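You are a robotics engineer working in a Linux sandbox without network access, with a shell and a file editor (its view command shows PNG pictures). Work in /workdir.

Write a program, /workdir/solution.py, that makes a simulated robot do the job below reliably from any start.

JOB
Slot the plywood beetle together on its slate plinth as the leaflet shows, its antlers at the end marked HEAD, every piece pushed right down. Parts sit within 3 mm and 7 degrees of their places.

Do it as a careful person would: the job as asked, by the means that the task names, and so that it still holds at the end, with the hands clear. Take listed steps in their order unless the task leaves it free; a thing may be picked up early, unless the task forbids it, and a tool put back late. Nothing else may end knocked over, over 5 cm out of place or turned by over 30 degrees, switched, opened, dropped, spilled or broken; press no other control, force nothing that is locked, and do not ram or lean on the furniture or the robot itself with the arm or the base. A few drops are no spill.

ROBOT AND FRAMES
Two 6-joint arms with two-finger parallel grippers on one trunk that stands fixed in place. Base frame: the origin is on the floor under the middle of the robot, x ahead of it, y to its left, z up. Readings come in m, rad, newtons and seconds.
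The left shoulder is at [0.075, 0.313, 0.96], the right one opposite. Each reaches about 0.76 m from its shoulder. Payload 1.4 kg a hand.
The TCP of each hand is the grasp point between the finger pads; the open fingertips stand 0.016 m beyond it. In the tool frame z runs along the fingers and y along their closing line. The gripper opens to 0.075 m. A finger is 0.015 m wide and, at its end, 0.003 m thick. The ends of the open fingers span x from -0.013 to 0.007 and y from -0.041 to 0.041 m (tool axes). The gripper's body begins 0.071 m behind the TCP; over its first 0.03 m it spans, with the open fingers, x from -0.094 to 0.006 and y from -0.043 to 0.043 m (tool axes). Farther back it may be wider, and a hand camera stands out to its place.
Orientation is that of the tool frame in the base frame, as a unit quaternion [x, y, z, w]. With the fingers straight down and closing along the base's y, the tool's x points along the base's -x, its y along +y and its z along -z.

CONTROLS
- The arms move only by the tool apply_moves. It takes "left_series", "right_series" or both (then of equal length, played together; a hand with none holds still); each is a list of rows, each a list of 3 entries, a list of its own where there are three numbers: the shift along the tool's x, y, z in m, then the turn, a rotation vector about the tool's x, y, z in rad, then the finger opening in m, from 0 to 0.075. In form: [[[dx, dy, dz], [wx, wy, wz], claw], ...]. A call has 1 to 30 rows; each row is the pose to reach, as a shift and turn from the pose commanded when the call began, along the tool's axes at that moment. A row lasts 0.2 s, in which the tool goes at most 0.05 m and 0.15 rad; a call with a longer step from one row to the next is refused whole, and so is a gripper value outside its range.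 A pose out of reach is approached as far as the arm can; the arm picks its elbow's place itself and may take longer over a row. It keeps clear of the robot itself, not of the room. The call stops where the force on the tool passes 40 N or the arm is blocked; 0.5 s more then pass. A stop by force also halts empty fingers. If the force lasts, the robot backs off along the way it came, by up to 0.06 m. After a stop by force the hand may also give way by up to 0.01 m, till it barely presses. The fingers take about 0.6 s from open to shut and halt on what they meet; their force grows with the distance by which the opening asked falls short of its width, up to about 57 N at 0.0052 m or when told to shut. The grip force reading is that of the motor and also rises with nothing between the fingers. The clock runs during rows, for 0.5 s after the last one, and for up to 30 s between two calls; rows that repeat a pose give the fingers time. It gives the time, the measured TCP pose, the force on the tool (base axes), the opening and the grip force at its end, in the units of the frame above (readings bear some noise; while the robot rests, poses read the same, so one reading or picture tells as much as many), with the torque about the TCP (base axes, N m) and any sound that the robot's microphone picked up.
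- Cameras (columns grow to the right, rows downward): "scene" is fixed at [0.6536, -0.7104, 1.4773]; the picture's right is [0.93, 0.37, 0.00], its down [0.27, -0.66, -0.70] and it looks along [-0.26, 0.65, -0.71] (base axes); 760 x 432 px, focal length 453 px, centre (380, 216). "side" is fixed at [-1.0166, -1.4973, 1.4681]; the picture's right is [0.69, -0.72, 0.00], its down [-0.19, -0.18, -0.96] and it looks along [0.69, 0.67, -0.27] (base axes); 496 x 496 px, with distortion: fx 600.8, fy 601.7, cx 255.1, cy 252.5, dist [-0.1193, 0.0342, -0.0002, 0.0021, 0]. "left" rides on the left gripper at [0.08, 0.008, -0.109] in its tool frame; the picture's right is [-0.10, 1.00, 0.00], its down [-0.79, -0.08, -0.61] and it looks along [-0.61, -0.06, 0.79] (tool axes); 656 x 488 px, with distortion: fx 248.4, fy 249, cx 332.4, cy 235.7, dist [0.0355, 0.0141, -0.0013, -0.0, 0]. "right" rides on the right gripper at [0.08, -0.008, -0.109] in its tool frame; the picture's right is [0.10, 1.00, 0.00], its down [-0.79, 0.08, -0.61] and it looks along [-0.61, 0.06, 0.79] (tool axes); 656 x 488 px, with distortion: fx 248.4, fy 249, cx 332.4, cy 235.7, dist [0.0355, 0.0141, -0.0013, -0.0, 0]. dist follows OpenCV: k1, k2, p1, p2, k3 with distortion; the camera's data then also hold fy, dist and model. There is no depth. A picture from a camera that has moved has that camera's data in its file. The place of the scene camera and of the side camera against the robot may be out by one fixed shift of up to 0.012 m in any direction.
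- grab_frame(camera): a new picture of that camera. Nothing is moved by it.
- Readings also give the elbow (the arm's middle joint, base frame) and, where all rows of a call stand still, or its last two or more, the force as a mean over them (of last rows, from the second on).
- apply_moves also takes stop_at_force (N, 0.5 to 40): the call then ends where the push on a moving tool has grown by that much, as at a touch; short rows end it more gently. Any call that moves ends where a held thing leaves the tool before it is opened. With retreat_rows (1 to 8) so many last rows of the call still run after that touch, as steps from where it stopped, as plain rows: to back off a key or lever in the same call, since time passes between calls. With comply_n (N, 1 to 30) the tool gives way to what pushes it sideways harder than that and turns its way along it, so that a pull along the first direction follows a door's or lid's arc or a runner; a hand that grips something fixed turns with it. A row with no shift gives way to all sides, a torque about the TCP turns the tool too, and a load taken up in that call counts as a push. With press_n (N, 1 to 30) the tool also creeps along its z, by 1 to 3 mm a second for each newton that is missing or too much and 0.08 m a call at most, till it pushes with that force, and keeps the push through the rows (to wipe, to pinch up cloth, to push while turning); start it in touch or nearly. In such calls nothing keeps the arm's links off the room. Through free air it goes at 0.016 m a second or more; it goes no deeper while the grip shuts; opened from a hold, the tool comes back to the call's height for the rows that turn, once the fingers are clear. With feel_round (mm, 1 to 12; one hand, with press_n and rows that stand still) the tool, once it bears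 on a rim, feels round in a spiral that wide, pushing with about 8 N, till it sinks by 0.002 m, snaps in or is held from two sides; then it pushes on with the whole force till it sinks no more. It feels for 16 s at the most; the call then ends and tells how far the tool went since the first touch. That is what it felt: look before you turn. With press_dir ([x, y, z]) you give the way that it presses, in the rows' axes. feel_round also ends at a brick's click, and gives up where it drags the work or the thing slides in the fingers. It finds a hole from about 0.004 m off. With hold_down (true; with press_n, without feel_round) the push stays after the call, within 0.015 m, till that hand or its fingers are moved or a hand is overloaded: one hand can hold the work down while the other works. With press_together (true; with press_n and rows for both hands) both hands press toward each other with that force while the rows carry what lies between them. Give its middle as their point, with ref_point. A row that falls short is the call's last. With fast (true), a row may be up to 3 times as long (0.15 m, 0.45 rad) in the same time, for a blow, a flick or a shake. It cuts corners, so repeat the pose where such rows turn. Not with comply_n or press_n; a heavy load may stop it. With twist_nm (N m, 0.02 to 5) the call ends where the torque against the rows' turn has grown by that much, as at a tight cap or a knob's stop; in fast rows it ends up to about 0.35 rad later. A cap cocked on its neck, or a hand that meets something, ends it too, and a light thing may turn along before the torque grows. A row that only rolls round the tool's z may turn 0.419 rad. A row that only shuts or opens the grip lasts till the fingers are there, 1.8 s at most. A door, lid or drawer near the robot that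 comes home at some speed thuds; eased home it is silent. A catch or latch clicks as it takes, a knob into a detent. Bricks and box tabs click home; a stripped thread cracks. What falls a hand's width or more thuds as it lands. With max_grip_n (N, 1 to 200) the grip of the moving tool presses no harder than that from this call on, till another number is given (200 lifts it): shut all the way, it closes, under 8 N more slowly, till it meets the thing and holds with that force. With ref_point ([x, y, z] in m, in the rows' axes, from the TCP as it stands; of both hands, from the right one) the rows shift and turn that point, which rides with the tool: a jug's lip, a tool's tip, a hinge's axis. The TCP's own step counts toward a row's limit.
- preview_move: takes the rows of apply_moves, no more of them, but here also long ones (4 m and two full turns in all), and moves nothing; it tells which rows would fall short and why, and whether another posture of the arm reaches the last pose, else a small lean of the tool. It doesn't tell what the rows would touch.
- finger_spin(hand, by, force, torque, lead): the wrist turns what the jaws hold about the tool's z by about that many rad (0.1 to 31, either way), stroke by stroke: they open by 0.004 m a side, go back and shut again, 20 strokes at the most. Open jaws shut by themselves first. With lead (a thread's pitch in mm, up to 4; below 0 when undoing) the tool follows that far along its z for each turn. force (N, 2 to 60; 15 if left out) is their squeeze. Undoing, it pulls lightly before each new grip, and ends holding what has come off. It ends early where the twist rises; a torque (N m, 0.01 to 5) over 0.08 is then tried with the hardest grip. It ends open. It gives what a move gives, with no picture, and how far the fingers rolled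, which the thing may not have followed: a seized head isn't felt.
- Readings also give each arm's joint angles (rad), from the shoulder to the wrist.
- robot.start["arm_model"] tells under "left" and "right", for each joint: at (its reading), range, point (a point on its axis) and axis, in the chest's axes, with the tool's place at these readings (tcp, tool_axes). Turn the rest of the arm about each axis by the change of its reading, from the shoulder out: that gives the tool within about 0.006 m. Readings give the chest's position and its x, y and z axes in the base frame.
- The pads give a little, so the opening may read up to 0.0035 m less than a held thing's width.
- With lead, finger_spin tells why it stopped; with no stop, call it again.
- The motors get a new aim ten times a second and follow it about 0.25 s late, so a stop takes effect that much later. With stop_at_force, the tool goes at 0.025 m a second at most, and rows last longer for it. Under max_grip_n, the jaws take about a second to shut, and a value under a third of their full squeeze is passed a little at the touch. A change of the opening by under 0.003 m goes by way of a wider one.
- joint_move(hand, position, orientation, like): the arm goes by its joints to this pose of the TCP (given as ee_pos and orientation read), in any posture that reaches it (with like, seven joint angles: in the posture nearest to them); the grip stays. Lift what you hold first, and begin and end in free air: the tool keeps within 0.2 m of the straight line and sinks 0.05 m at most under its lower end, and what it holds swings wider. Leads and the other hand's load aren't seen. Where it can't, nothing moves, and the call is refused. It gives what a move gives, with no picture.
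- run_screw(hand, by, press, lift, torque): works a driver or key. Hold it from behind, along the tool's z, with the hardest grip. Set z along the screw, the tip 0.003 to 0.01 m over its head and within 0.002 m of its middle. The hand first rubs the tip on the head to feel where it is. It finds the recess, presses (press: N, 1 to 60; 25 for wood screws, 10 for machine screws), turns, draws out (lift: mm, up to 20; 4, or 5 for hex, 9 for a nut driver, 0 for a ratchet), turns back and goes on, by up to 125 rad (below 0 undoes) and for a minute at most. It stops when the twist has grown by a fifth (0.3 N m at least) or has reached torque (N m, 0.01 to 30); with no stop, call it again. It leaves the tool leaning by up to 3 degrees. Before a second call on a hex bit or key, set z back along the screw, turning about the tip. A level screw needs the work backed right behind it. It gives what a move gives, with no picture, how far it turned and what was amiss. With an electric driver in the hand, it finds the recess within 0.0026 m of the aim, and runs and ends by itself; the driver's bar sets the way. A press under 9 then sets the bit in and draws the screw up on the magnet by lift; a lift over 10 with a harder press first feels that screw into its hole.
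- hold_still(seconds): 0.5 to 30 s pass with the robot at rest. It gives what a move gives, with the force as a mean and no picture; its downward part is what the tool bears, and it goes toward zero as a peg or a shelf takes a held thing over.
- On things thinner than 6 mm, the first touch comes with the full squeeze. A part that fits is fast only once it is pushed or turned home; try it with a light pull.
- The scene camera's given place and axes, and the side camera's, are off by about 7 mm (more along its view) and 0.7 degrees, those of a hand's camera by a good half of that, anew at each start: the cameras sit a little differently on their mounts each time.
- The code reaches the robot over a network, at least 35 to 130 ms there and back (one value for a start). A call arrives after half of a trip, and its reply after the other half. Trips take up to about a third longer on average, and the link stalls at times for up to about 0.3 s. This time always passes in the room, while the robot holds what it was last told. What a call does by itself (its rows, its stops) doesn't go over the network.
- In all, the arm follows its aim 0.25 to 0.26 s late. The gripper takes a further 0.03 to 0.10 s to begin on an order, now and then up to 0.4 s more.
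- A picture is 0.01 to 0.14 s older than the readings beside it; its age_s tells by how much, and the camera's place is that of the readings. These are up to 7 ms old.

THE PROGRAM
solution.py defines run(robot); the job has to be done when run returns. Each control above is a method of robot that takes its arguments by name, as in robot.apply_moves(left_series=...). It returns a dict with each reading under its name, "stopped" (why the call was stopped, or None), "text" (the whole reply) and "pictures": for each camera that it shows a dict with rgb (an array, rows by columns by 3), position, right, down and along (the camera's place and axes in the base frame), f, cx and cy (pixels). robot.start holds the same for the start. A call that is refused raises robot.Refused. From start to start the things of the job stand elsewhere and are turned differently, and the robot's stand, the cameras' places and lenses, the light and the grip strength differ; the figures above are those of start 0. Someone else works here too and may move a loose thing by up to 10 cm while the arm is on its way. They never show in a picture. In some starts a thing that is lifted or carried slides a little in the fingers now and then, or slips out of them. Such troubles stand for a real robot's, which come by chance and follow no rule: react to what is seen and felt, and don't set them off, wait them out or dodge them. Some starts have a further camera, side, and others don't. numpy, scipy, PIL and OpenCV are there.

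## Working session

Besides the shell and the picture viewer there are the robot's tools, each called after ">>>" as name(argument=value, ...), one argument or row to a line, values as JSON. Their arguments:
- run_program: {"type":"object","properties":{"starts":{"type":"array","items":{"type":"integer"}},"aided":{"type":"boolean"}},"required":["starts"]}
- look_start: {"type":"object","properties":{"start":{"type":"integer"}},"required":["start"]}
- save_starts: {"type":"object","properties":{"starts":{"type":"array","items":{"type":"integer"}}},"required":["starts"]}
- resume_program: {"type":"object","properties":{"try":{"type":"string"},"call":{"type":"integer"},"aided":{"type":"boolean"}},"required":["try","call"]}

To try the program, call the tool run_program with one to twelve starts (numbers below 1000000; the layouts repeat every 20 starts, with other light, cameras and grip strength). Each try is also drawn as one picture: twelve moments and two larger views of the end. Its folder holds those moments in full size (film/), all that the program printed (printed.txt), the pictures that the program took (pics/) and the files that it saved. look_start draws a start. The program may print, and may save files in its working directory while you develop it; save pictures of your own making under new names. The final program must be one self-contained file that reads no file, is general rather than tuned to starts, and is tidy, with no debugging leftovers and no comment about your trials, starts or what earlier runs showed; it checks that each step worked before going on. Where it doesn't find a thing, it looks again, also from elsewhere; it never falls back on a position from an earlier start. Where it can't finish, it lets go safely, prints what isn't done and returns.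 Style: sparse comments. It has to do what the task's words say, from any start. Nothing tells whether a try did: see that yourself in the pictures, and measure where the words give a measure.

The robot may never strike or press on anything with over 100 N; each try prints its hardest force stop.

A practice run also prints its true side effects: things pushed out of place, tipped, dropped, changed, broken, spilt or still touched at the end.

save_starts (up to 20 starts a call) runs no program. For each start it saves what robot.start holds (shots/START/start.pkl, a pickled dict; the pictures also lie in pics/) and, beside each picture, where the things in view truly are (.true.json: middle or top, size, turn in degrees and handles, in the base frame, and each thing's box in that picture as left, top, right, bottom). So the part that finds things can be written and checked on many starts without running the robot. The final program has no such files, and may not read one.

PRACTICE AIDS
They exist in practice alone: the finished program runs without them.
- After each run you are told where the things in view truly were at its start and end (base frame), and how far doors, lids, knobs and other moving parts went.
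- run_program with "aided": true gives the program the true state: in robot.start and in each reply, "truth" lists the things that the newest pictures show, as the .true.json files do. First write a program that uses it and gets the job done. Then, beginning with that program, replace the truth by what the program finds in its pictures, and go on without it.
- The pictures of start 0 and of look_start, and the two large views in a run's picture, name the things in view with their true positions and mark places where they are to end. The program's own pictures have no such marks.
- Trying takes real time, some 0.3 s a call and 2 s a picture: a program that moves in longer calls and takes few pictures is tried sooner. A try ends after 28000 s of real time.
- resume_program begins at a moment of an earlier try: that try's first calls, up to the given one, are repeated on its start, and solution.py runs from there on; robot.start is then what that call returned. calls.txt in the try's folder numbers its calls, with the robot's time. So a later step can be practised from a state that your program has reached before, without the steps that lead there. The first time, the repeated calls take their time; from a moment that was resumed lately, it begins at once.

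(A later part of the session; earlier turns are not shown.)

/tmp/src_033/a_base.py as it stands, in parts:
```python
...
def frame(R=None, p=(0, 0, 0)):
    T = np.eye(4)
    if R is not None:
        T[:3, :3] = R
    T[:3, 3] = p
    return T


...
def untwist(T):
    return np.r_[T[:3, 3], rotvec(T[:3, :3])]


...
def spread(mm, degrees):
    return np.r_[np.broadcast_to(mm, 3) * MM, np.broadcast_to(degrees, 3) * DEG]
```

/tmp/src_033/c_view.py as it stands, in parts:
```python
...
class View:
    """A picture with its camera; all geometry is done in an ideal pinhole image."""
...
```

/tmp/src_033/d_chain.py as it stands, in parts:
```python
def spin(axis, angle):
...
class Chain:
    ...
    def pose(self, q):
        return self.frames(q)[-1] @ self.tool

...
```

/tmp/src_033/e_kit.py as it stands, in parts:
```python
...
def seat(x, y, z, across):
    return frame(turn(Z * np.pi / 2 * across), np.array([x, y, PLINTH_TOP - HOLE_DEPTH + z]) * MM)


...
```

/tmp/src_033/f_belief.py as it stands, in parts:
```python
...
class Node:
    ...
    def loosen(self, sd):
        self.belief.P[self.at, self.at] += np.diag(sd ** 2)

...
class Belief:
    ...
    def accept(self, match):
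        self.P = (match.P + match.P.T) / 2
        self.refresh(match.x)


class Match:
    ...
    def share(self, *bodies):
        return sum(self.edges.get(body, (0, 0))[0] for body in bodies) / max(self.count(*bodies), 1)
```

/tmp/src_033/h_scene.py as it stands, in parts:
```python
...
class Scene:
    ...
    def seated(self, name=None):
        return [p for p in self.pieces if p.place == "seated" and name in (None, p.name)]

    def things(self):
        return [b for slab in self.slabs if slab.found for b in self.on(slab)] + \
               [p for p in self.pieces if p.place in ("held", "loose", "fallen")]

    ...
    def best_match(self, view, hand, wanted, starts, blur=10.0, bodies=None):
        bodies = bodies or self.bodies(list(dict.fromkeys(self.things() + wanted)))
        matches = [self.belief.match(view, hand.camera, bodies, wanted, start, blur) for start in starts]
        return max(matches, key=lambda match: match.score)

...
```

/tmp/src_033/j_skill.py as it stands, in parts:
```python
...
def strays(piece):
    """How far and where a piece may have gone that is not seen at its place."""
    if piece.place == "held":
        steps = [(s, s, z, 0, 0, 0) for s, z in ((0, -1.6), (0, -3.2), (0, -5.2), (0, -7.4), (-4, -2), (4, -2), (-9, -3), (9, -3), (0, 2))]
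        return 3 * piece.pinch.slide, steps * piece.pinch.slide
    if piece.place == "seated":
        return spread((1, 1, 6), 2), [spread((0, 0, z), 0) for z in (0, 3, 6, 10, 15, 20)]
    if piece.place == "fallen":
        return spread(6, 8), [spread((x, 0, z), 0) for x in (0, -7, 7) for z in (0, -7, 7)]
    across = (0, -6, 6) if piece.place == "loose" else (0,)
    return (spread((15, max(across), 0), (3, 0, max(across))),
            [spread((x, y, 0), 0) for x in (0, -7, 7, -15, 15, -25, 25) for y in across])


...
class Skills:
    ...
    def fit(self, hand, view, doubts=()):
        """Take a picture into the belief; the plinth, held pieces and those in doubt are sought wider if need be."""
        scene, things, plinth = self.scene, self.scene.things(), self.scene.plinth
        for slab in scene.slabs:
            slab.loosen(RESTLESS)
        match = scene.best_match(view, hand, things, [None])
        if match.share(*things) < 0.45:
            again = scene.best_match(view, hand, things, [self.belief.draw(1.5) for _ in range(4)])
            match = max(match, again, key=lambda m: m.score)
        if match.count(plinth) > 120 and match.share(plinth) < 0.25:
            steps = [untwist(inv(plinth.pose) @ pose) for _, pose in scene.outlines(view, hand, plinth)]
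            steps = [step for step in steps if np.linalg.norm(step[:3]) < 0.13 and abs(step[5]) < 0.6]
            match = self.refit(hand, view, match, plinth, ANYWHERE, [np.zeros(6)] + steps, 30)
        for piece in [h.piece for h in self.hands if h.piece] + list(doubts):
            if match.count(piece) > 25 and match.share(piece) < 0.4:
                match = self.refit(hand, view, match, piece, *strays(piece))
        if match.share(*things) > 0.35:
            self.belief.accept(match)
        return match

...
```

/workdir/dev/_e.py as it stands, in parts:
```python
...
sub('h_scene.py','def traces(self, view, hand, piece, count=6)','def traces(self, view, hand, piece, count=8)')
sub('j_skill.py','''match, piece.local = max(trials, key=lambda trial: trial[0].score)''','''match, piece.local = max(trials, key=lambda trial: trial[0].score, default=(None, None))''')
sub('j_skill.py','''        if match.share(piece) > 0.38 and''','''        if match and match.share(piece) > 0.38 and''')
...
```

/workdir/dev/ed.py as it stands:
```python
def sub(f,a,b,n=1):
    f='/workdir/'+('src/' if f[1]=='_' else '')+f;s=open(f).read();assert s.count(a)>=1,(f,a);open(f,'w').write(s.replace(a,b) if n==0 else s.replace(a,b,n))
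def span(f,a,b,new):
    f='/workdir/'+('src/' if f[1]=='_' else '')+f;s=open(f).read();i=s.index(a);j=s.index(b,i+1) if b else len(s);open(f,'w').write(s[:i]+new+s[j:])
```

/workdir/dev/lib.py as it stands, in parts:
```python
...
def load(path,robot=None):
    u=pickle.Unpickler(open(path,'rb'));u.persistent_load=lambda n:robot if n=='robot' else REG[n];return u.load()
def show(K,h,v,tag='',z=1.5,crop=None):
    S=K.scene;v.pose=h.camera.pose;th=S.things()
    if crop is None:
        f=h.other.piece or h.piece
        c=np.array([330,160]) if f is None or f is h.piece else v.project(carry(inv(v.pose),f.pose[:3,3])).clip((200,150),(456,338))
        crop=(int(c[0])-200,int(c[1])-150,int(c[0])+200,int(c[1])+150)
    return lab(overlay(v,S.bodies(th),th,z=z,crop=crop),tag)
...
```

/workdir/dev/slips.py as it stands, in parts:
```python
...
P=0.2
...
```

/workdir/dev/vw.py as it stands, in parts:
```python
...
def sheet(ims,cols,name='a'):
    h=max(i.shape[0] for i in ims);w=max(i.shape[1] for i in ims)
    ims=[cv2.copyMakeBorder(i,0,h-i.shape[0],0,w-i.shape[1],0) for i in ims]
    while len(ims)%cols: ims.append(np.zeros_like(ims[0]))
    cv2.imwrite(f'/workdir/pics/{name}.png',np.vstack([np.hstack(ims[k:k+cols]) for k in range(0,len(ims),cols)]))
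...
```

View /workdir/pics/a.png

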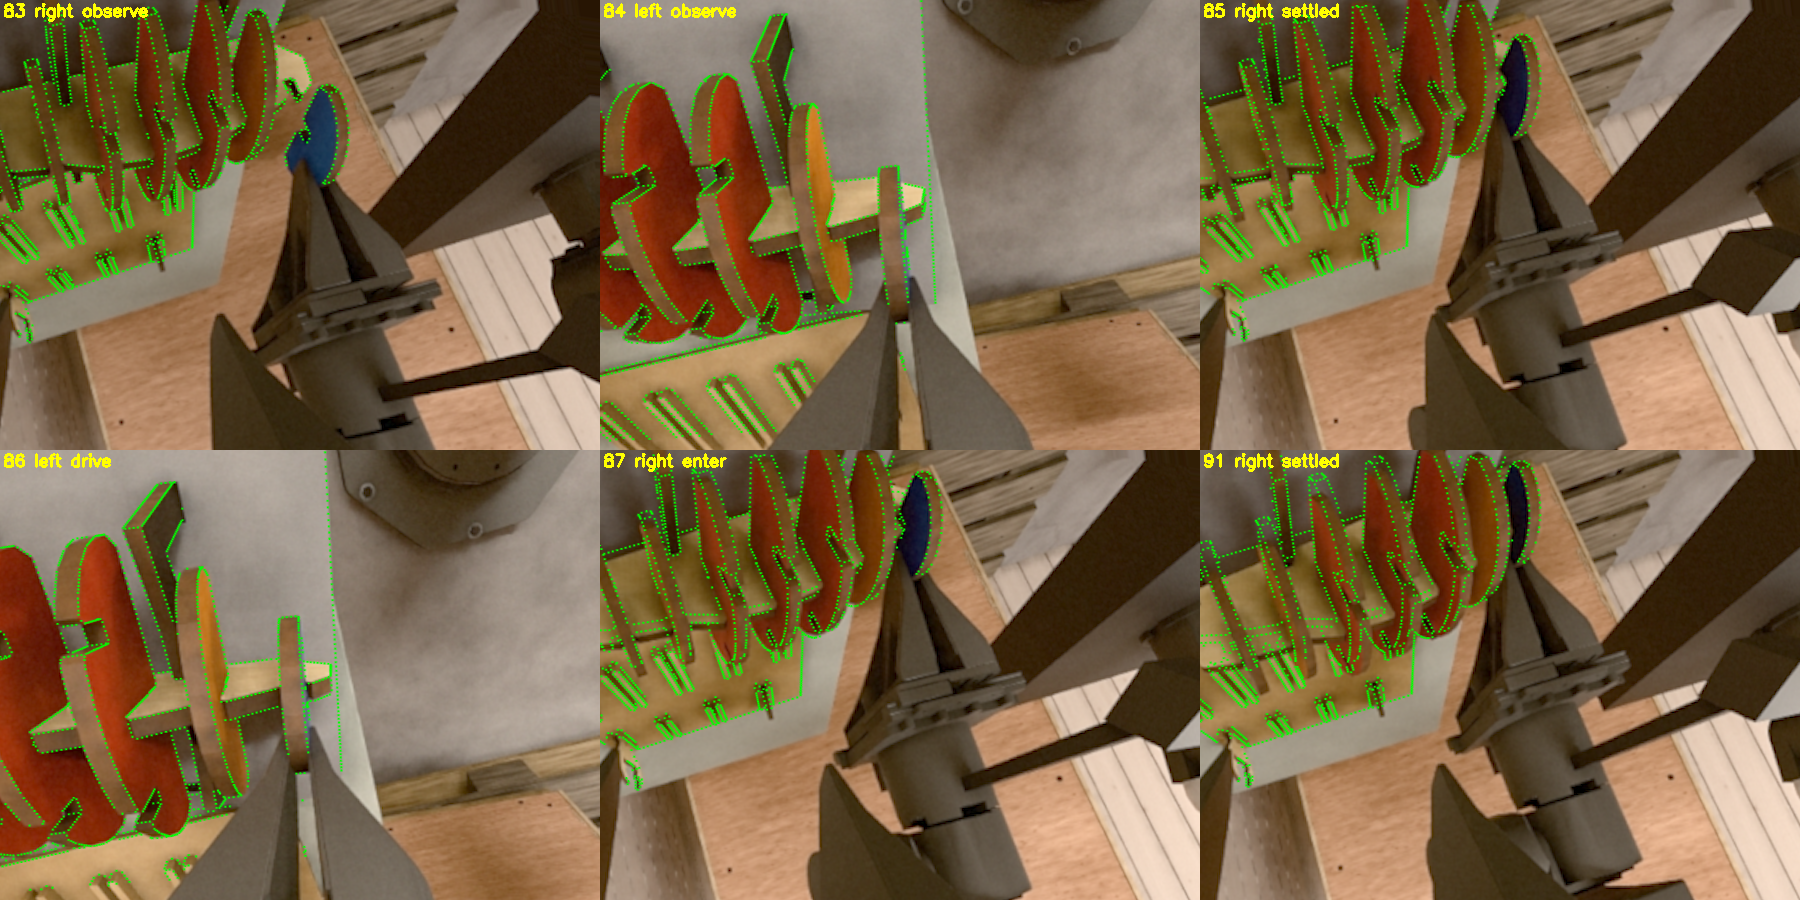

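```bash
cd /workdir; cat src/h_scene.py; cat > dev/tip.py <<'E'
from lib import *
run=sys.argv[1];ims=[]
for i in map(int,sys.argv[2:]):
    K,h,pic,tag=load(f'/workdir/runs/{run}/k{i:03d}.pkl');v=View(pic);S=K.scene;B=K.belief
    m=S.best_match(v,h,S.things(),[None]);sp=S.seated('spine')[0];legs=S.seated('leg arch')
    best=m;P=B.P.copy()
    for pivot in (-70,70):
      for a in (1.5,3,4.5,6):
        ang=-np.sign(pivot)*-a*DEG
        x=m.x.copy();st=untwist(frame(p=X*pivot*MM)@spin(1,ang)@frame(p=-X*pivot*MM));x[sp.at]+=st
        sp.loosen(spread((2,.5,3),(1,2,.5)))
        for l in legs: l.loosen(spread((.3,1,3),(2,.5,.3)))
        n=S.best_match(v,h,S.things(),[x],5.0);B.P=P.copy()
        if n.score>best.score: best=n
    print(i,tag,'%.0f -> %.0f'%(m.score,best.score),'spine',best.x[sp.at]/MM,'%.2f %.2f'%(m.share(sp),best.share(sp)),'legs z',[(round(l.seat[0,3]/MM),round(best.x[l.at][2]/MM,1)) for l in legs],'held',best.x[h.piece.at]/MM if h.piece else '')
    B.accept(best);ims.append(show(K,h,v,'%s %s %s'%(i,h.side,tag)))
sheet(ims,3)
E
cd dev; python tip.py 034_start407 85 86 87 91 92 94 95
```

```text
IN_GROOVE = spread((0.7, 0.3, 0.1), (0.8, 0.1, 0.2))
ANYWHERE = spread((40, 40, 0), (0, 0, 6))


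class Piece(Node):
    def __init__(self, rack, name, x, y):
        self.kind, self.place, self.seat, self.pinch = KINDS[name], "rack", None, None
        local = frame(turn(-Z * np.pi / 2), np.array([x, y, BOARD_TOP]) * MM)
        super().__init__(rack.belief, rack, local, IN_GROOVE, self.kind.solid, name)


class Slab(Node):
    """A board that lies on the bench; marks are its rectangles with their inner and outer colour."""

    def __init__(self, bench, name, solid, size, top, marks):
        super().__init__(bench.belief, bench, np.eye(4), ANYWHERE, solid, name)
        self.size, self.top, self.marks, self.found = size, top, marks, False


class Scene:
    def __init__(self, robot):
        self.belief = Belief()
        self.hands = [Hand(robot, self.belief, side) for side in ("left", "right")]
        self.hands[0].other, self.hands[1].other = self.hands[::-1]
        self.bench = Node(self.belief, self.belief.room, frame(p=BENCH_HEIGHT * Z), spread((0, 0, 10), 0),
                          Solid().box((0, 1200), (-1000, 1000), (-30, 0), BENCH).done())
        rig = slice(0, self.belief.used)
        self.untaught = rig, np.sqrt(np.diag(self.belief.P)[rig]), self.belief.x[rig].copy()
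        self.plinth = Slab(self.bench, "plinth", plinth_solid(), PLINTH_SIZE, PLINTH_TOP,
                           [([(0, 0, *PLINTH_SIZE)], SLATE, BENCH), (HOLES, HOLE, SLATE)])
        self.racks = [Slab(self.bench, "rack", rack_solid(size, grooves), size, BOARD_TOP, [([(0, 0, *size)], BOARD, BENCH)])
                      for size, grooves in RACKS]
        self.pieces = [Piece(rack, *groove[:3]) for rack, (_, grooves) in zip(self.racks, RACKS) for groove in grooves]
        self.slabs = self.racks + [self.plinth]

    def on(self, slab):
        return [slab] + [p for p in self.pieces if slab in (p.parent, p.parent.parent)]

    def seated(self, name=None):
        return [p for p in self.pieces if p.place == "seated" and name in (None, p.name)]

    def things(self):
        return [b for slab in self.slabs if slab.found for b in self.on(slab)] + \
               [p for p in self.pieces if p.place in ("held", "loose", "fallen")]

    def bodies(self, things):
        return things + [b for hand in self.hands for b in hand.masks + [hand.palm]] + [self.bench]

    def ground(self, points):
        """The height of the bench or of the slab under these points."""
        tops = [slab.top * (np.abs(carry(inv(slab.pose), points)[..., :2]) < np.array(slab.size) * MM / 2).all(-1)
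                for slab in self.slabs]
        return self.bench.pose[2, 3] + np.max(tops, 0) * MM

    def grounded(self, poses):
        poses = np.array(poses)
        poses[..., 2, 3] = self.ground(poses[..., :3, 3])
        return poses

    def forget(self):
        """Give up what the pictures have told about the arms and the slabs."""
        self.belief.reset(*self.untaught)
        for hand in self.hands:
            hand.bearings = False
        for slab in self.slabs:
            slab.found = False

    def picture(self, hand):
        hand.call("hold_still", seconds=0.5)
        return View(hand.robot.grab_frame(camera=hand.side)["pictures"][hand.side])

    def best_match(self, view, hand, wanted, starts, blur=10.0, bodies=None):
        bodies = bodies or self.bodies(list(dict.fromkeys(self.things() + wanted)))
        matches = [self.belief.match(view, hand.camera, bodies, wanted, start, blur) for start in starts]
        return max(matches, key=lambda match: match.score)

    def fit_fingers(self, view, hand):
        """Find where the camera truly sits on the hand."""
        starts = [self.belief.x.copy() for _ in range(5)]
        for start, depth in zip(starts, np.linspace(-1.6, 1.6, 5)):
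            start[hand.camera.at.start + 2] += depth * hand.camera.sd[2]
        match = self.best_match(view, hand, hand.fingers, starts, bodies=hand.fingers + [hand.palm])
        if match.share(*hand.fingers) > 0.4:
            self.belief.accept(match)

    def outlines(self, view, hand, slab, count=3):
        """Rough poses of a slab, by matching its marks in the picture laid flat on the bench."""
        cell, coarse, margin = 0.002, 3, 32
        xs, ys = np.arange(0.1, 0.88, cell), np.arange(-0.6, 0.6, cell)
        grid = np.stack(np.broadcast_arrays(xs[:, None], ys, self.bench.pose[2, 3] + slab.top * MM), -1)
        view.pose = hand.camera.pose
        local = carry(inv(view.pose), grid)
        local[..., 2] = local[..., 2].clip(NEAR)
        uv = view.project(local)
        covered = view.render([b for h in self.hands for b in h.masks + [h.palm]])[0] > 0
        covered = cv2.remap(cv2.dilate(covered.astype(np.uint8), np.ones((7, 7))), uv.astype(np.float32), None, 0)
        valid = view.inside(uv, 4) & (covered == 0)
        tone = cv2.GaussianBlur(tone_of(255 * view.sample(uv) ** (1 / GAMMA)), (0, 0), 0.8)
        slope = np.array(np.gradient(tone, axis=(0, 1)))
        size = np.sqrt((slope ** 2).sum((0, 3))) + 1e-6
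        sides = 24
        yaws = np.arange(90) * 4 * DEG
        votes = np.zeros((len(yaws), len(xs[::coarse]), len(ys[::coarse])), np.float32)
        for rectangles, inner, outer in slab.marks:
            want = tone_of(np.array(inner, float)) - tone_of(np.array(outer, float))
            strength = np.linalg.norm(want)
            gx, gy = slope @ (want / strength)
            maps = []
            for angle in np.arange(sides) * 2 * np.pi / sides:
                along = -(gx * np.cos(angle) + gy * np.sin(angle))
                vote = (along / size).clip(0) ** 3 * (along / (0.12 * strength)).clip(0, 1)
                vote = cv2.blur(cv2.dilate(np.where(valid, vote, 0.25).astype(np.float32), np.ones((5, 5))), (3, 3))
                maps.append(np.pad(vote[::coarse, ::coarse], margin))
            points = np.vstack([rim_points(*r) for r in rectangles])
            for vote, yaw in zip(votes, yaws):
                shifts = np.round(points[:, :2] @ turn(Z * yaw)[:2, :2].T / (cell * coarse)).astype(int) + margin
                facing = np.round((points[:, 2] + yaw) * sides / (2 * np.pi)).astype(int) % sides
                for (i, j), k in zip(shifts, facing):
                    vote += maps[k][i:i + vote.shape[0], j:j + vote.shape[1]] / (len(points) * len(slab.marks))
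        found = []
        for _ in range(count):
            k, i, j = np.unravel_index(votes.argmax(), votes.shape)
            place = [xs[i * coarse], ys[j * coarse], self.bench.pose[2, 3]]
            found += [(votes[n, i, j], frame(turn(Z * yaws[n]), place)) for n in (k, k - len(yaws) // 2)]
            votes[np.abs(np.sin(yaws - yaws[k])) < 0.3, max(i - 5, 0):i + 6, max(j - 5, 0):j + 6] = 0
        return found

    def aligned(self, view, hand, slab, steps, origin=None):
        """The best match of a slab and its pieces, starting with the slab moved by one of these steps."""
        starts = [self.belief.supposing(hand.camera, slab, step, origin) for step in steps]
        return self.best_match(view, hand, self.on(slab), starts, 8.0)

    def locate(self, view, hand, slab):
        """The best of the rough poses of a slab, tried with the full model; None if it does not hold."""
        group, trials, rack = self.on(slab), [], slab in self.racks
        for vote, pose in self.outlines(view, hand, slab) + [(0.5, slab.pose)] * slab.found:
            if vote < 0.42:
                continue
            if not slab.found:
                slab.put(self.bench, inv(self.bench.pose) @ pose, ANYWHERE)
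            match = self.aligned(view, hand, slab, [untwist(inv(slab.pose) @ pose)])
            if rack and match.score > 0 and match.share(*group) < 0.5:
                # The grooves repeat, so a poor match may be one groove off.
                steps = [spread((x, 0, 0), 0) for x in range(-70, 71, 14)]
                match = max(match, self.aligned(view, hand, slab, steps, match.x), key=lambda m: m.score)
            trials.append((match.score + (0 if rack else 150 * (vote - 0.5)), match, slab, slab.local))
        best = max(trials, key=lambda trial: trial[0], default=None)
        return best if best and best[0] > 50 and best[1].share(*group) > (0.46 if rack else 0.33) else None

    def search(self, view, hand):
        """Find the slabs in a picture whose camera may still be far off. The racks tell most, so they come first."""
        seen = []
        for slabs in (self.racks, self.racks, [self.plinth]):
            wanted = [slab for slab in slabs if slab not in seen and (hand.bearings or slab in self.racks)]
            trials = [trial for trial in (self.locate(view, hand, slab) for slab in wanted) if trial]
            if trials:
                _, match, slab, slab.local = max(trials, key=lambda trial: trial[0])
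                slab.found = hand.bearings = True
                self.belief.accept(match)
                seen.append(slab)
        return seen

    def extent(self):
        """Two corners of the part of the bench that the racks span."""
        corners = np.vstack([carry(rack.pose, rack.solid.corners) for rack in self.racks])
        return corners.min(0), corners.max(0)


def tone_of(colour):
    tone = np.log(colour + 12)
    return tone - 0.4 * tone.mean(-1, keepdims=True)


def rim_points(x, y, length, width):
    """Points round a rectangle, in m, each with the direction of its outward normal."""
    points = []
    for k, (out, span) in enumerate([(length, width), (width, length)] * 2):
        n = max(round(span / 14), 1)
        for along in (np.arange(n) + 0.5) / n - 0.5:
            p = complex(x, y) + complex(out / 2, along * span) * 1j ** k
            points.append((p.real * MM, p.imag * MM, k * np.pi / 2))
    return np.array(points)
85 settled 227 -> 401 spine [ -1.61  -0.76   5.98 -95.64  79.81  11.62] 0.17 0.63 legs z [(-14, np.float64(1.0)), (-70, np.float64(0.5)), (70, np.float64(-1.3))] held 
86 drive 372 -> 406 spine [ -1.43  -1.01   4.32 -87.44  52.49  12.11] 0.60 0.62 legs z [(-14, np.float64(-1.0)), (-70, np.float64(-0.4)), (70, np.float64(0.1))] held [  0.17  -0.01  -3.06   4.6  -42.41   1.58]
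87 enter 152 -> 375 spine [ -0.73  -0.66   6.69 -20.77 105.3   22.89] 0.15 0.61 legs z [(-14, np.float64(0.6)), (-70, np.float64(-1.2)), (70, np.float64(0.3))] held 
91 settled 59 -> 305 spine [ -6.19   0.13  14.8   -4.42 162.38  16.98] 0.09 0.62 legs z [(-14, np.float64(1.5)), (-70, np.float64(6.9)), (70, np.float64(-5.1))] held 
92 stays 4 -> 318 spine [ -2.1    0.92  13.42   0.35 166.32  16.51] 0.06 0.62 legs z [(-14, np.float64(1.4)), (-70, np.float64(0.8)), (70, np.float64(-3.1))] held 
94 observe 258 -> 461 spine [  1.39  -0.93  12.02   0.46 124.89  10.86] 0.47 0.58 legs z [(-14, np.float64(0.3)), (-70, np.float64(-1.3)), (70, np.float64(-0.5))] held 
95 observe 57 -> 179 spine [  1.88   0.04   9.35  -0.4  119.62   0.34] 0.50 0.58 legs z [(-14, np.float64(5.4)), (-70, np.float64(1.2)), (70, np.float64(-2.7))] held [-1.1  -0.06  0.06  1.37  2.09 -0.22]
```

```bash
cd /workdir; dev/lg 034_start416 170 | awk '$1>=160 && $1<=1600' | grep -vE 'grasp miss| in \[|watch|TRACE|tow [0-9]' | cut -c1-170 | awk 'NR<=75'
```

```text
 162 INJECT leg arch row 17 call 30
 171 !! apply_moves 30 heard: thud
 172 !! slipped leg arch
 193 trace 7 0.24 804 [581.02  -5.74 793.86] 43| 6 0.41 462 [616.46 -50.6  759.61] 40| -5 0.25 383 [605.51 -62.05 767.06] 38|
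 221 trace 18 0.54 628 [465.51 122.11 758.67] 35| 4 0.41 422 [414.92 124.09 750.82] 34| -19 0.22 357 [ 438.16 -274.43  781.47] 54|
 246 trace -0 0.08 117 [493.48 328.89 790.89] 31| -5 0.14 136 [514.14 233.7  790.54] 41| -12 0.12 99 [476.02 229.86 790.82] 49|
 274 trace -1 0.19 472 [427.01 290.08 776.06] 20| -1 0.16 430 [452.97 325.46 764.6 ] 18| -1 0.24 428 [413.39 300.32 772.6 ] 20|
 305 trace 20 0.39 717 [616.09 -95.8  774.54] 60| 13 0.38 525 [615.19 -44.65 776.75] 60| -1 0.29 520 [617.21 -77.51 772.38] 51|
 338 trace 7 0.38 676 [630.23 -45.75 745.97] 41| -26 0.21 659 [614.82  40.71 757.24] 30| -29 0.21 682 [617.72  16.52 756.87] 30|
 363 trace 23 0.51 728 [544.71  73.98 805.65] 38| 19 0.46 828 [554.5   50.18 788.39] 37| 12 0.45 740 [545.75  61.71 797.23] 39|
 387 survey left [False, True, True] 0.54/1068
 400 survey right [True, True, True] 0.55/2096
 409 survey left [True, True, True] 0.58/800
 417 survey right [True, True, True] 0.50/1160
 429 survey left [True, True, True] 0.57/979
 446 survey right [True, True, True] 0.50/888
 466 refit plinth -24.9 0.14 [ 1.3  7.8 -0.1  0.2  0.2 16.6]
 472 trace 10 0.37 457 [599.97  -4.51 787.58] 49| 6 0.28 395 [586.21 -33.21 803.34] 50| 6 0.25 439 [595.83   9.87 789.56] 49|
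 503 trace 5 0.35 847 [622.22  16.39 800.48] 80| 2 0.32 909 [627.72 -15.41 777.95] 81| 2 0.32 950 [627.12  10.18 783.38] 81|
 533 trace 15 0.40 724 [581.22 -33.4  773.11] 26| 13 0.39 773 [575.93 -42.19 775.85] 26| 11 0.38 753 [582.18 -69.18 773.38] 26|
 554 refit plinth 6.5 0.15 [ 1.8 -3.6 -0.1 -0.6  0.1 25. ]
 564 trace 36 0.44 293 [ 413.11 -248.19  782.83] 29| 35 0.43 504 [ 411.   -248.16  782.67] 29| 15 0.48 349 [ 454.91 -263.36  786.13] 86|
 593 trace 50 0.53 479 [ 455.04 -263.46  784.78] 84| 46 0.51 447 [ 455.32 -263.89  785.04] 85| 8 0.36 469 [ 448.04 -269.62  802.  ] 39|
 622 trace 54 0.52 436 [ 456.37 -263.55  784.45] 84| -1 0.18 408 [430.25 337.07 758.83] 25| -7 0.24 533 [600.17  35.   757.51] 26|
 622 FOUND leg arch loose call 145 [ 456.4 -263.6  784.4] tilt 84 up 1.00
 749 best hold leg arch loose True
 749 hold right 6 30 [   6.     0.    47.  3141.6   -0.     0. ] [-35.4  35.4  12. ]
 780 LOOK 15 r close_on 0.51/1728 leg arch 0.14/82
 809 width 0.0055 0.006
 820 LOOK 16 r retrieve 0.53/1548 held 0.70/110 [-2.1  0.   0.9  1.  25.2  3. ] leg arch 0.14/184 true [-3.3 -9.2 -5.8]
 859 LOOK 17 l observe 0.51/682 held 0.53/125 [-3.   0.1 -0.4  0.7  2.   2.6] true [  2.  -10.8  -3.5]
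 861 LOOK 18 r observe 0.47/1814 held 0.67/108 [-2.1  0.  -0.7  0.4 -1.8  2.8] leg arch 0.05/109 plinth 0.27/283 true [  2.3 -10.7  -3.3]
 870 set down [ 0.1 -1.7 -0.7 -0.3 -2.6  0.5] [ 1.4 -0.2  3.6]
 875 LOOK 19 l set_down 0.52/843
 875 ===== leg arch right True cost 0.7 lean 0 tilt 0 [ 6.  0. 47.] 
 880 LOOK 20 r close_on 0.49/1784 leg arch 0.07/104 plinth 0.28/266
 886 width 0.0055 0.006
 918 LOOK 21 l observe 0.53/1981 held 0.52/93 [-0.  -0.   0.6 -1.1  4.7  0.9] leg arch 0.08/91 true [  1.7 -12.1  -3.5]
 922 LOOK 22 r observe 0.42/587 held 0.68/122 [-0.1 -0.   0.9  0.2  5.3  1.2] rack 0.29/83 true [  1.6 -12.   -3.3]
 927 peck [-0.9 -0.8 10.5 -2.8  0.8 -3.4] [3.9 0.8 5.8] [0. 0. 0. 0. 0. 0.]
 929 nudge [-1.  -0.9 10.3 -1.5 -0.7 -3.3] [7.4 4.1 7.6]
 932 LOOK 23 r enter 0.43/591 held 0.66/122 [-0.2 -0.   0.8 -0.2  6.9  1.3] rack 0.29/71 true [  1.1 -12.4  -4. ]
 932 seen [-1.  -1.2 10.6 -2.6  0.8 -2.6]
 938 wiggled [ -0.8  -2.   10.7  -2.6   3.8 -12. ] [5.7 2.9 3.1]
 943 wiggled [ -1.3  -1.4  10.7   1.4   2.3 -19.6] [6.4 4.7 4.1]
 947 wiggled [ 2.   1.2  0.9  9.3 -2.8 -4.4] [-1.5 -0.9  1.7]
 951 pressed [-0.2 -0.4 -0.6  5.6  0.7 -1.2] [ 0.8  0.  12.3]
 955 LOOK 24 l settled 0.54/1870 held 0.55/83 [-0.  -0.   0.5 -0.4 18.8  1.2] leg arch 0.08/91 true [  1.  -11.8  -4.1]
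 955 seen [ 0.3 -0.2  1.   8.6  9.1 -0.1]
 957 towed [0. 0.]
 993 towed [40.6  2.2]
 996 pressed [ -2.2  -0.6  -0.8 -70.2  13.2   3.5] [ 2.7  1.8 12.4]
1001 LOOK 27 l settled 0.55/1744 held 0.58/95 [-0.1 -0.1  0.8 -0.2 22.4  1.1] leg arch 0.07/91 true [  1.8 -11.8  -4.6]
1001 seen [ -1.   -1.1   1.2 -68.6  16.2   7.5]
1006 LOOK 28 l stays 0.54/1848 leg arch 0.09/94
1006 seated? leg arch [ 0.1 -0.1  0.1  1.7  1.8 -0.8] 0.54 119
1006 ##### 1 call 230 cpu 280
1006 ===== leg arch right True cost 0.7 lean 0 tilt -6 [ 6.9  0.  46.5] 
1011 LOOK 29 r close_on 0.54/1727
1016 width 0.0 0.006
1029 refit leg arch 18.4 0.11 [26.1 -0.   0.  -1.6 -0.1 -0.1]
1030 LOOK 30 l seek 0.49/1538 leg arch 0.09/156 plinth 0.19/80
1045 refit leg arch 10.9 0.13 [-2.7  0.  -0.  58.9 -0.2  0. ]
1045 LOOK 31 r seek 0.55/1615 leg arch 0.06/170
1070 trace 1 0.31 479 [ 343.86 -194.08  754.91] 13| -1 0.27 334 [328.5   -7.67 798.69] 82| -2 0.31 574 [ 343.81 -193.66  755.28] 14|
1103 trace 18 0.41 759 [ 379.54 -167.03  770.57] 45| 15 0.35 792 [ 340.85 -138.42  801.26] 43| 10 0.33 741 [ 349.74 -134.08  804.85] 43|
1127 refit plinth 1.5 0.20 [-0.2  0.1 -0.   0.   0.  -0. ]
1136 trace 20 0.59 575 [437.91  91.83 766.28] 20| 18 0.51 262 [501.28 122.93 755.46] 20| 7 0.35 398 [577.45  92.76 768.15] 21|
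1168 trace -4 0.25 557 [ 346.4  -183.67  746.66] 27| -17 0.24 610 [ 344.89 -187.34  750.33] 11| -17 0.24 542 [ 394.43 -230.99  784.52] 77|
1199 trace 27 0.41 969 [616.75 -79.23 778.56] 60| 8 0.34 928 [612.36 -60.04 783.34] 60| 7 0.32 883 [ 619.05 -108.53  776.52] 61|
1234 trace 6 0.33 761 [626.47 -11.95 754.29] 41| 4 0.32 657 [610.21 -18.19 768.06] 41| 0 0.29 675 [609.06 -10.73 769.06] 41|
1270 trace -2 0.30 878 [629.02 -23.51 779.27] 83| -3 0.27 909 [630.76 -37.25 776.95] 80| -5 0.28 913 [629.23 -44.31 783.06] 82|
1309 trace 6 0.32 620 [ 407.14 -171.96  822.24] 82| 5 0.31 641 [ 406.94 -183.19  815.59] 80| 3 0.31 685 [ 405.84 -179.72  815.35] 82|
1351 trace 6 0.36 140 [310.1    1.57 790.12] 83| 5 0.33 129 [316.44   4.27 809.36] 82| -3 0.20 238 [428.85 256.58 781.09] 16|
1381 trace 26 0.64 983 [446.09 126.76 755.52] 26| 23 0.64 763 [400.06 124.26 756.13] 26| 22 0.65 761 [413.35 124.98 755.9 ] 26|
```

```bash
cd /workdir; python - <<'E'
import sys; sys.path.insert(0,'dev')
from ed import *
sub('j_skill.py','''    if piece.place == "seated":
        return spread((1, 1, 6), 2)''','''    if piece.place == "seated" and piece.name == "spine":
        tips = [frame(p=x * MM * X) @ spin(1, np.sign(x) * angle * DEG) @ frame(p=-x * MM * X)
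                for x in LEG_STATIONS[::2] for angle in (2.5, 5, 8)]
        return spread((2, 0.5, 6), (2, 3, 0.5)), [untwist(pose) - piece.off for pose in tips + [np.eye(4)]], 15
    if piece.place == "seated":
        return spread((1, 1, 6), 2)''')
sub('j_skill.py','''        for piece in [h.piece for h in self.hands if h.piece] + list(doubts):''','''        for piece in dict.fromkeys(scene.seated("spine") + [h.piece for h in self.hands if h.piece] + list(doubts)):''')
E
cat > dev/tip.py <<'E'
from lib import *
import lib
lib.note=lambda *a:None
run=sys.argv[1];ims=[]
for i in map(int,sys.argv[2:]):
    K,h,pic,tag=load(f'/workdir/runs/{run}/k{i:03d}.pkl');v=View(pic);S=K.scene;B=K.belief
    t=time.time();m=K.fit(h,v);sp=S.seated('spine')[0];p=h.piece or h.other.piece
    rel=min((untwist(inv(sp.pose@inv(sp.seat)@w)@p.pose) for n,se in SEATS if n==p.name for w in (se,se@spin(2,np.pi))),key=lambda d:np.abs(d).sum()) if p else 0
    print(i,h.side,tag,'%.0f'%(m.score),'spine',sp.off/MM,'%.2f'%(m.share(sp)),'rel',rel/MM,'%.1fs'%(time.time()-t))
E
cd dev; python tip.py 034_start407 83 84 85 86 87 88 89 90 91 92 94 95 96; python tip.py 034_start400 88 89 90 91 92 93 94 95 96 97 98
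```

```text
83 right observe 410 spine [-0.09 -0.01 -0.21  0.79  0.42  4.41] 0.57 rel [  0.34   1.34  39.6    6.   -49.79   2.13] 0.3s
84 left observe 548 spine [-0.1  -0.04 -0.21 -0.39 -0.11  5.1 ] 0.63 rel [  0.68   2.    39.25   6.77 -50.67   1.84] 0.2s
85 right settled 409 spine [ -1.46  -0.46   6.14 -98.82  80.4   10.7 ] 0.63 rel [  1.09   0.32  11.87  90.03 115.76 -13.63] 1.7s
86 left drive 371 spine [ -1.01  -0.71   3.13 -77.33  49.1   10.42] 0.62 rel [  1.42   0.52  10.3   62.67  94.95 -11.34] 0.3s
87 right enter 375 spine [ -1.67  -0.92   6.34 -19.2  103.05  24.23] 0.63 rel [ -2.99   1.07  11.54 111.61  18.98 -28.03] 2.4s
88 left enter 406 spine [-1.87 -0.61  6.   -7.44 97.2  17.2 ] 0.64 rel [ -3.35   0.95  11.4  107.7    1.69 -30.48] 2.4s
89 left enter 401 spine [ -1.93   0.06   6.24   0.07 100.82  12.43] 0.62 rel [ -3.39   0.89  11.88 103.67  11.68 -20.62] 2.3s
90 left enter 386 spine [ -2.06   0.31   6.17   3.04 104.64   9.34] 0.60 rel [ -3.28   0.87  11.75 102.1   15.78  -6.78] 2.5s
91 right settled 302 spine [ -6.21  -0.34  15.07  -1.44 162.89  16.22] 0.62 rel [ -0.56   1.98   1.03 154.01  -4.6   -4.53] 2.6s
92 right stays 312 spine [ -2.53   0.74  12.81   3.31 166.27  17.91] 0.62 rel 0.0 2.2s
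94 right observe 277 spine [ 0.25 -0.34  4.44 -5.6  80.49  4.44] 0.51 rel [ 0.88 -2.68 31.84 86.81 -5.62 -7.26] 0.2s
95 left observe 89 spine [ 0.13 -0.7   5.71 -7.56 89.82  9.48] 0.52 rel [  0.93  -4.04  28.48 108.92  -6.48  -5.24] 2.2s
96 right settled 412 spine [ 1.19 -0.51  1.89 -1.34 49.3  -2.05] 0.60 rel [ 3.11 -0.5  11.77 31.81 11.72 -0.73] 0.2s
88 right observe 230 spine [ 0.42  0.09 -0.15  2.94 -3.09 -2.18] 0.56 rel [ 0.8  -2.39 40.43  9.8   8.78 -9.99] 0.3s
89 left observe 255 spine [ 0.45  0.11 -0.2   5.32 -3.77 -3.12] 0.66 rel [ 0.22 -1.88 39.87  2.85 12.54 -8.06] 0.2s
90 right settled 180 spine [ -1.69   0.4    0.45 -34.55  -9.57  -1.58] 0.62 rel [ -0.85   0.21  11.41  26.72 -40.88  10.59] 0.2s
91 left drive 312 spine [ -2.15   0.16   0.6  -45.6   -9.3   -2.6 ] 0.54 rel [ -1.15   0.43  11.04  23.68 -52.95  11.6 ] 0.2s
92 right enter 213 spine [ -1.67   0.43   1.83  10.69 -29.26 -15.71] 0.64 rel [ 1.04  1.22 11.23 38.02  5.48 16.4 ] 1.3s
93 left enter 304 spine [ -1.83   0.23   1.53  12.25 -28.81 -15.86] 0.48 rel [ 0.99  0.89 11.39 37.45  7.23 18.73] 1.4s
94 left enter 295 spine [ -2.28  -0.05   0.62 -42.39 -13.21  -5.07] 0.43 rel [  1.64   0.38  11.72  16.9  -50.68   1.65] 0.2s
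95 left enter 311 spine [ -2.02   0.55   2.26   1.06 -39.17  -9.12] 0.49 rel [ 0.14  4.13  9.99 55.82 -4.61 13.21] 1.4s
96 right enter 178 spine [ -2.03  -0.02   0.77 -39.1  -16.19  -5.25] 0.52 rel [  0.63   0.64   7.8   23.07 -41.59   6.86] 0.1s
97 left enter 306 spine [ -2.12  -0.08   0.78 -37.78 -16.97  -5.63] 0.38 rel [  0.33   0.76   7.85  20.93 -41.06   6.13] 1.4s
98 right settled 183 spine [ -0.56   0.06   0.19 -13.9   -8.59  -6.33] 0.59 rel [  0.69  -0.61   0.32  -4.7  -14.32   9.71] 0.2s
```

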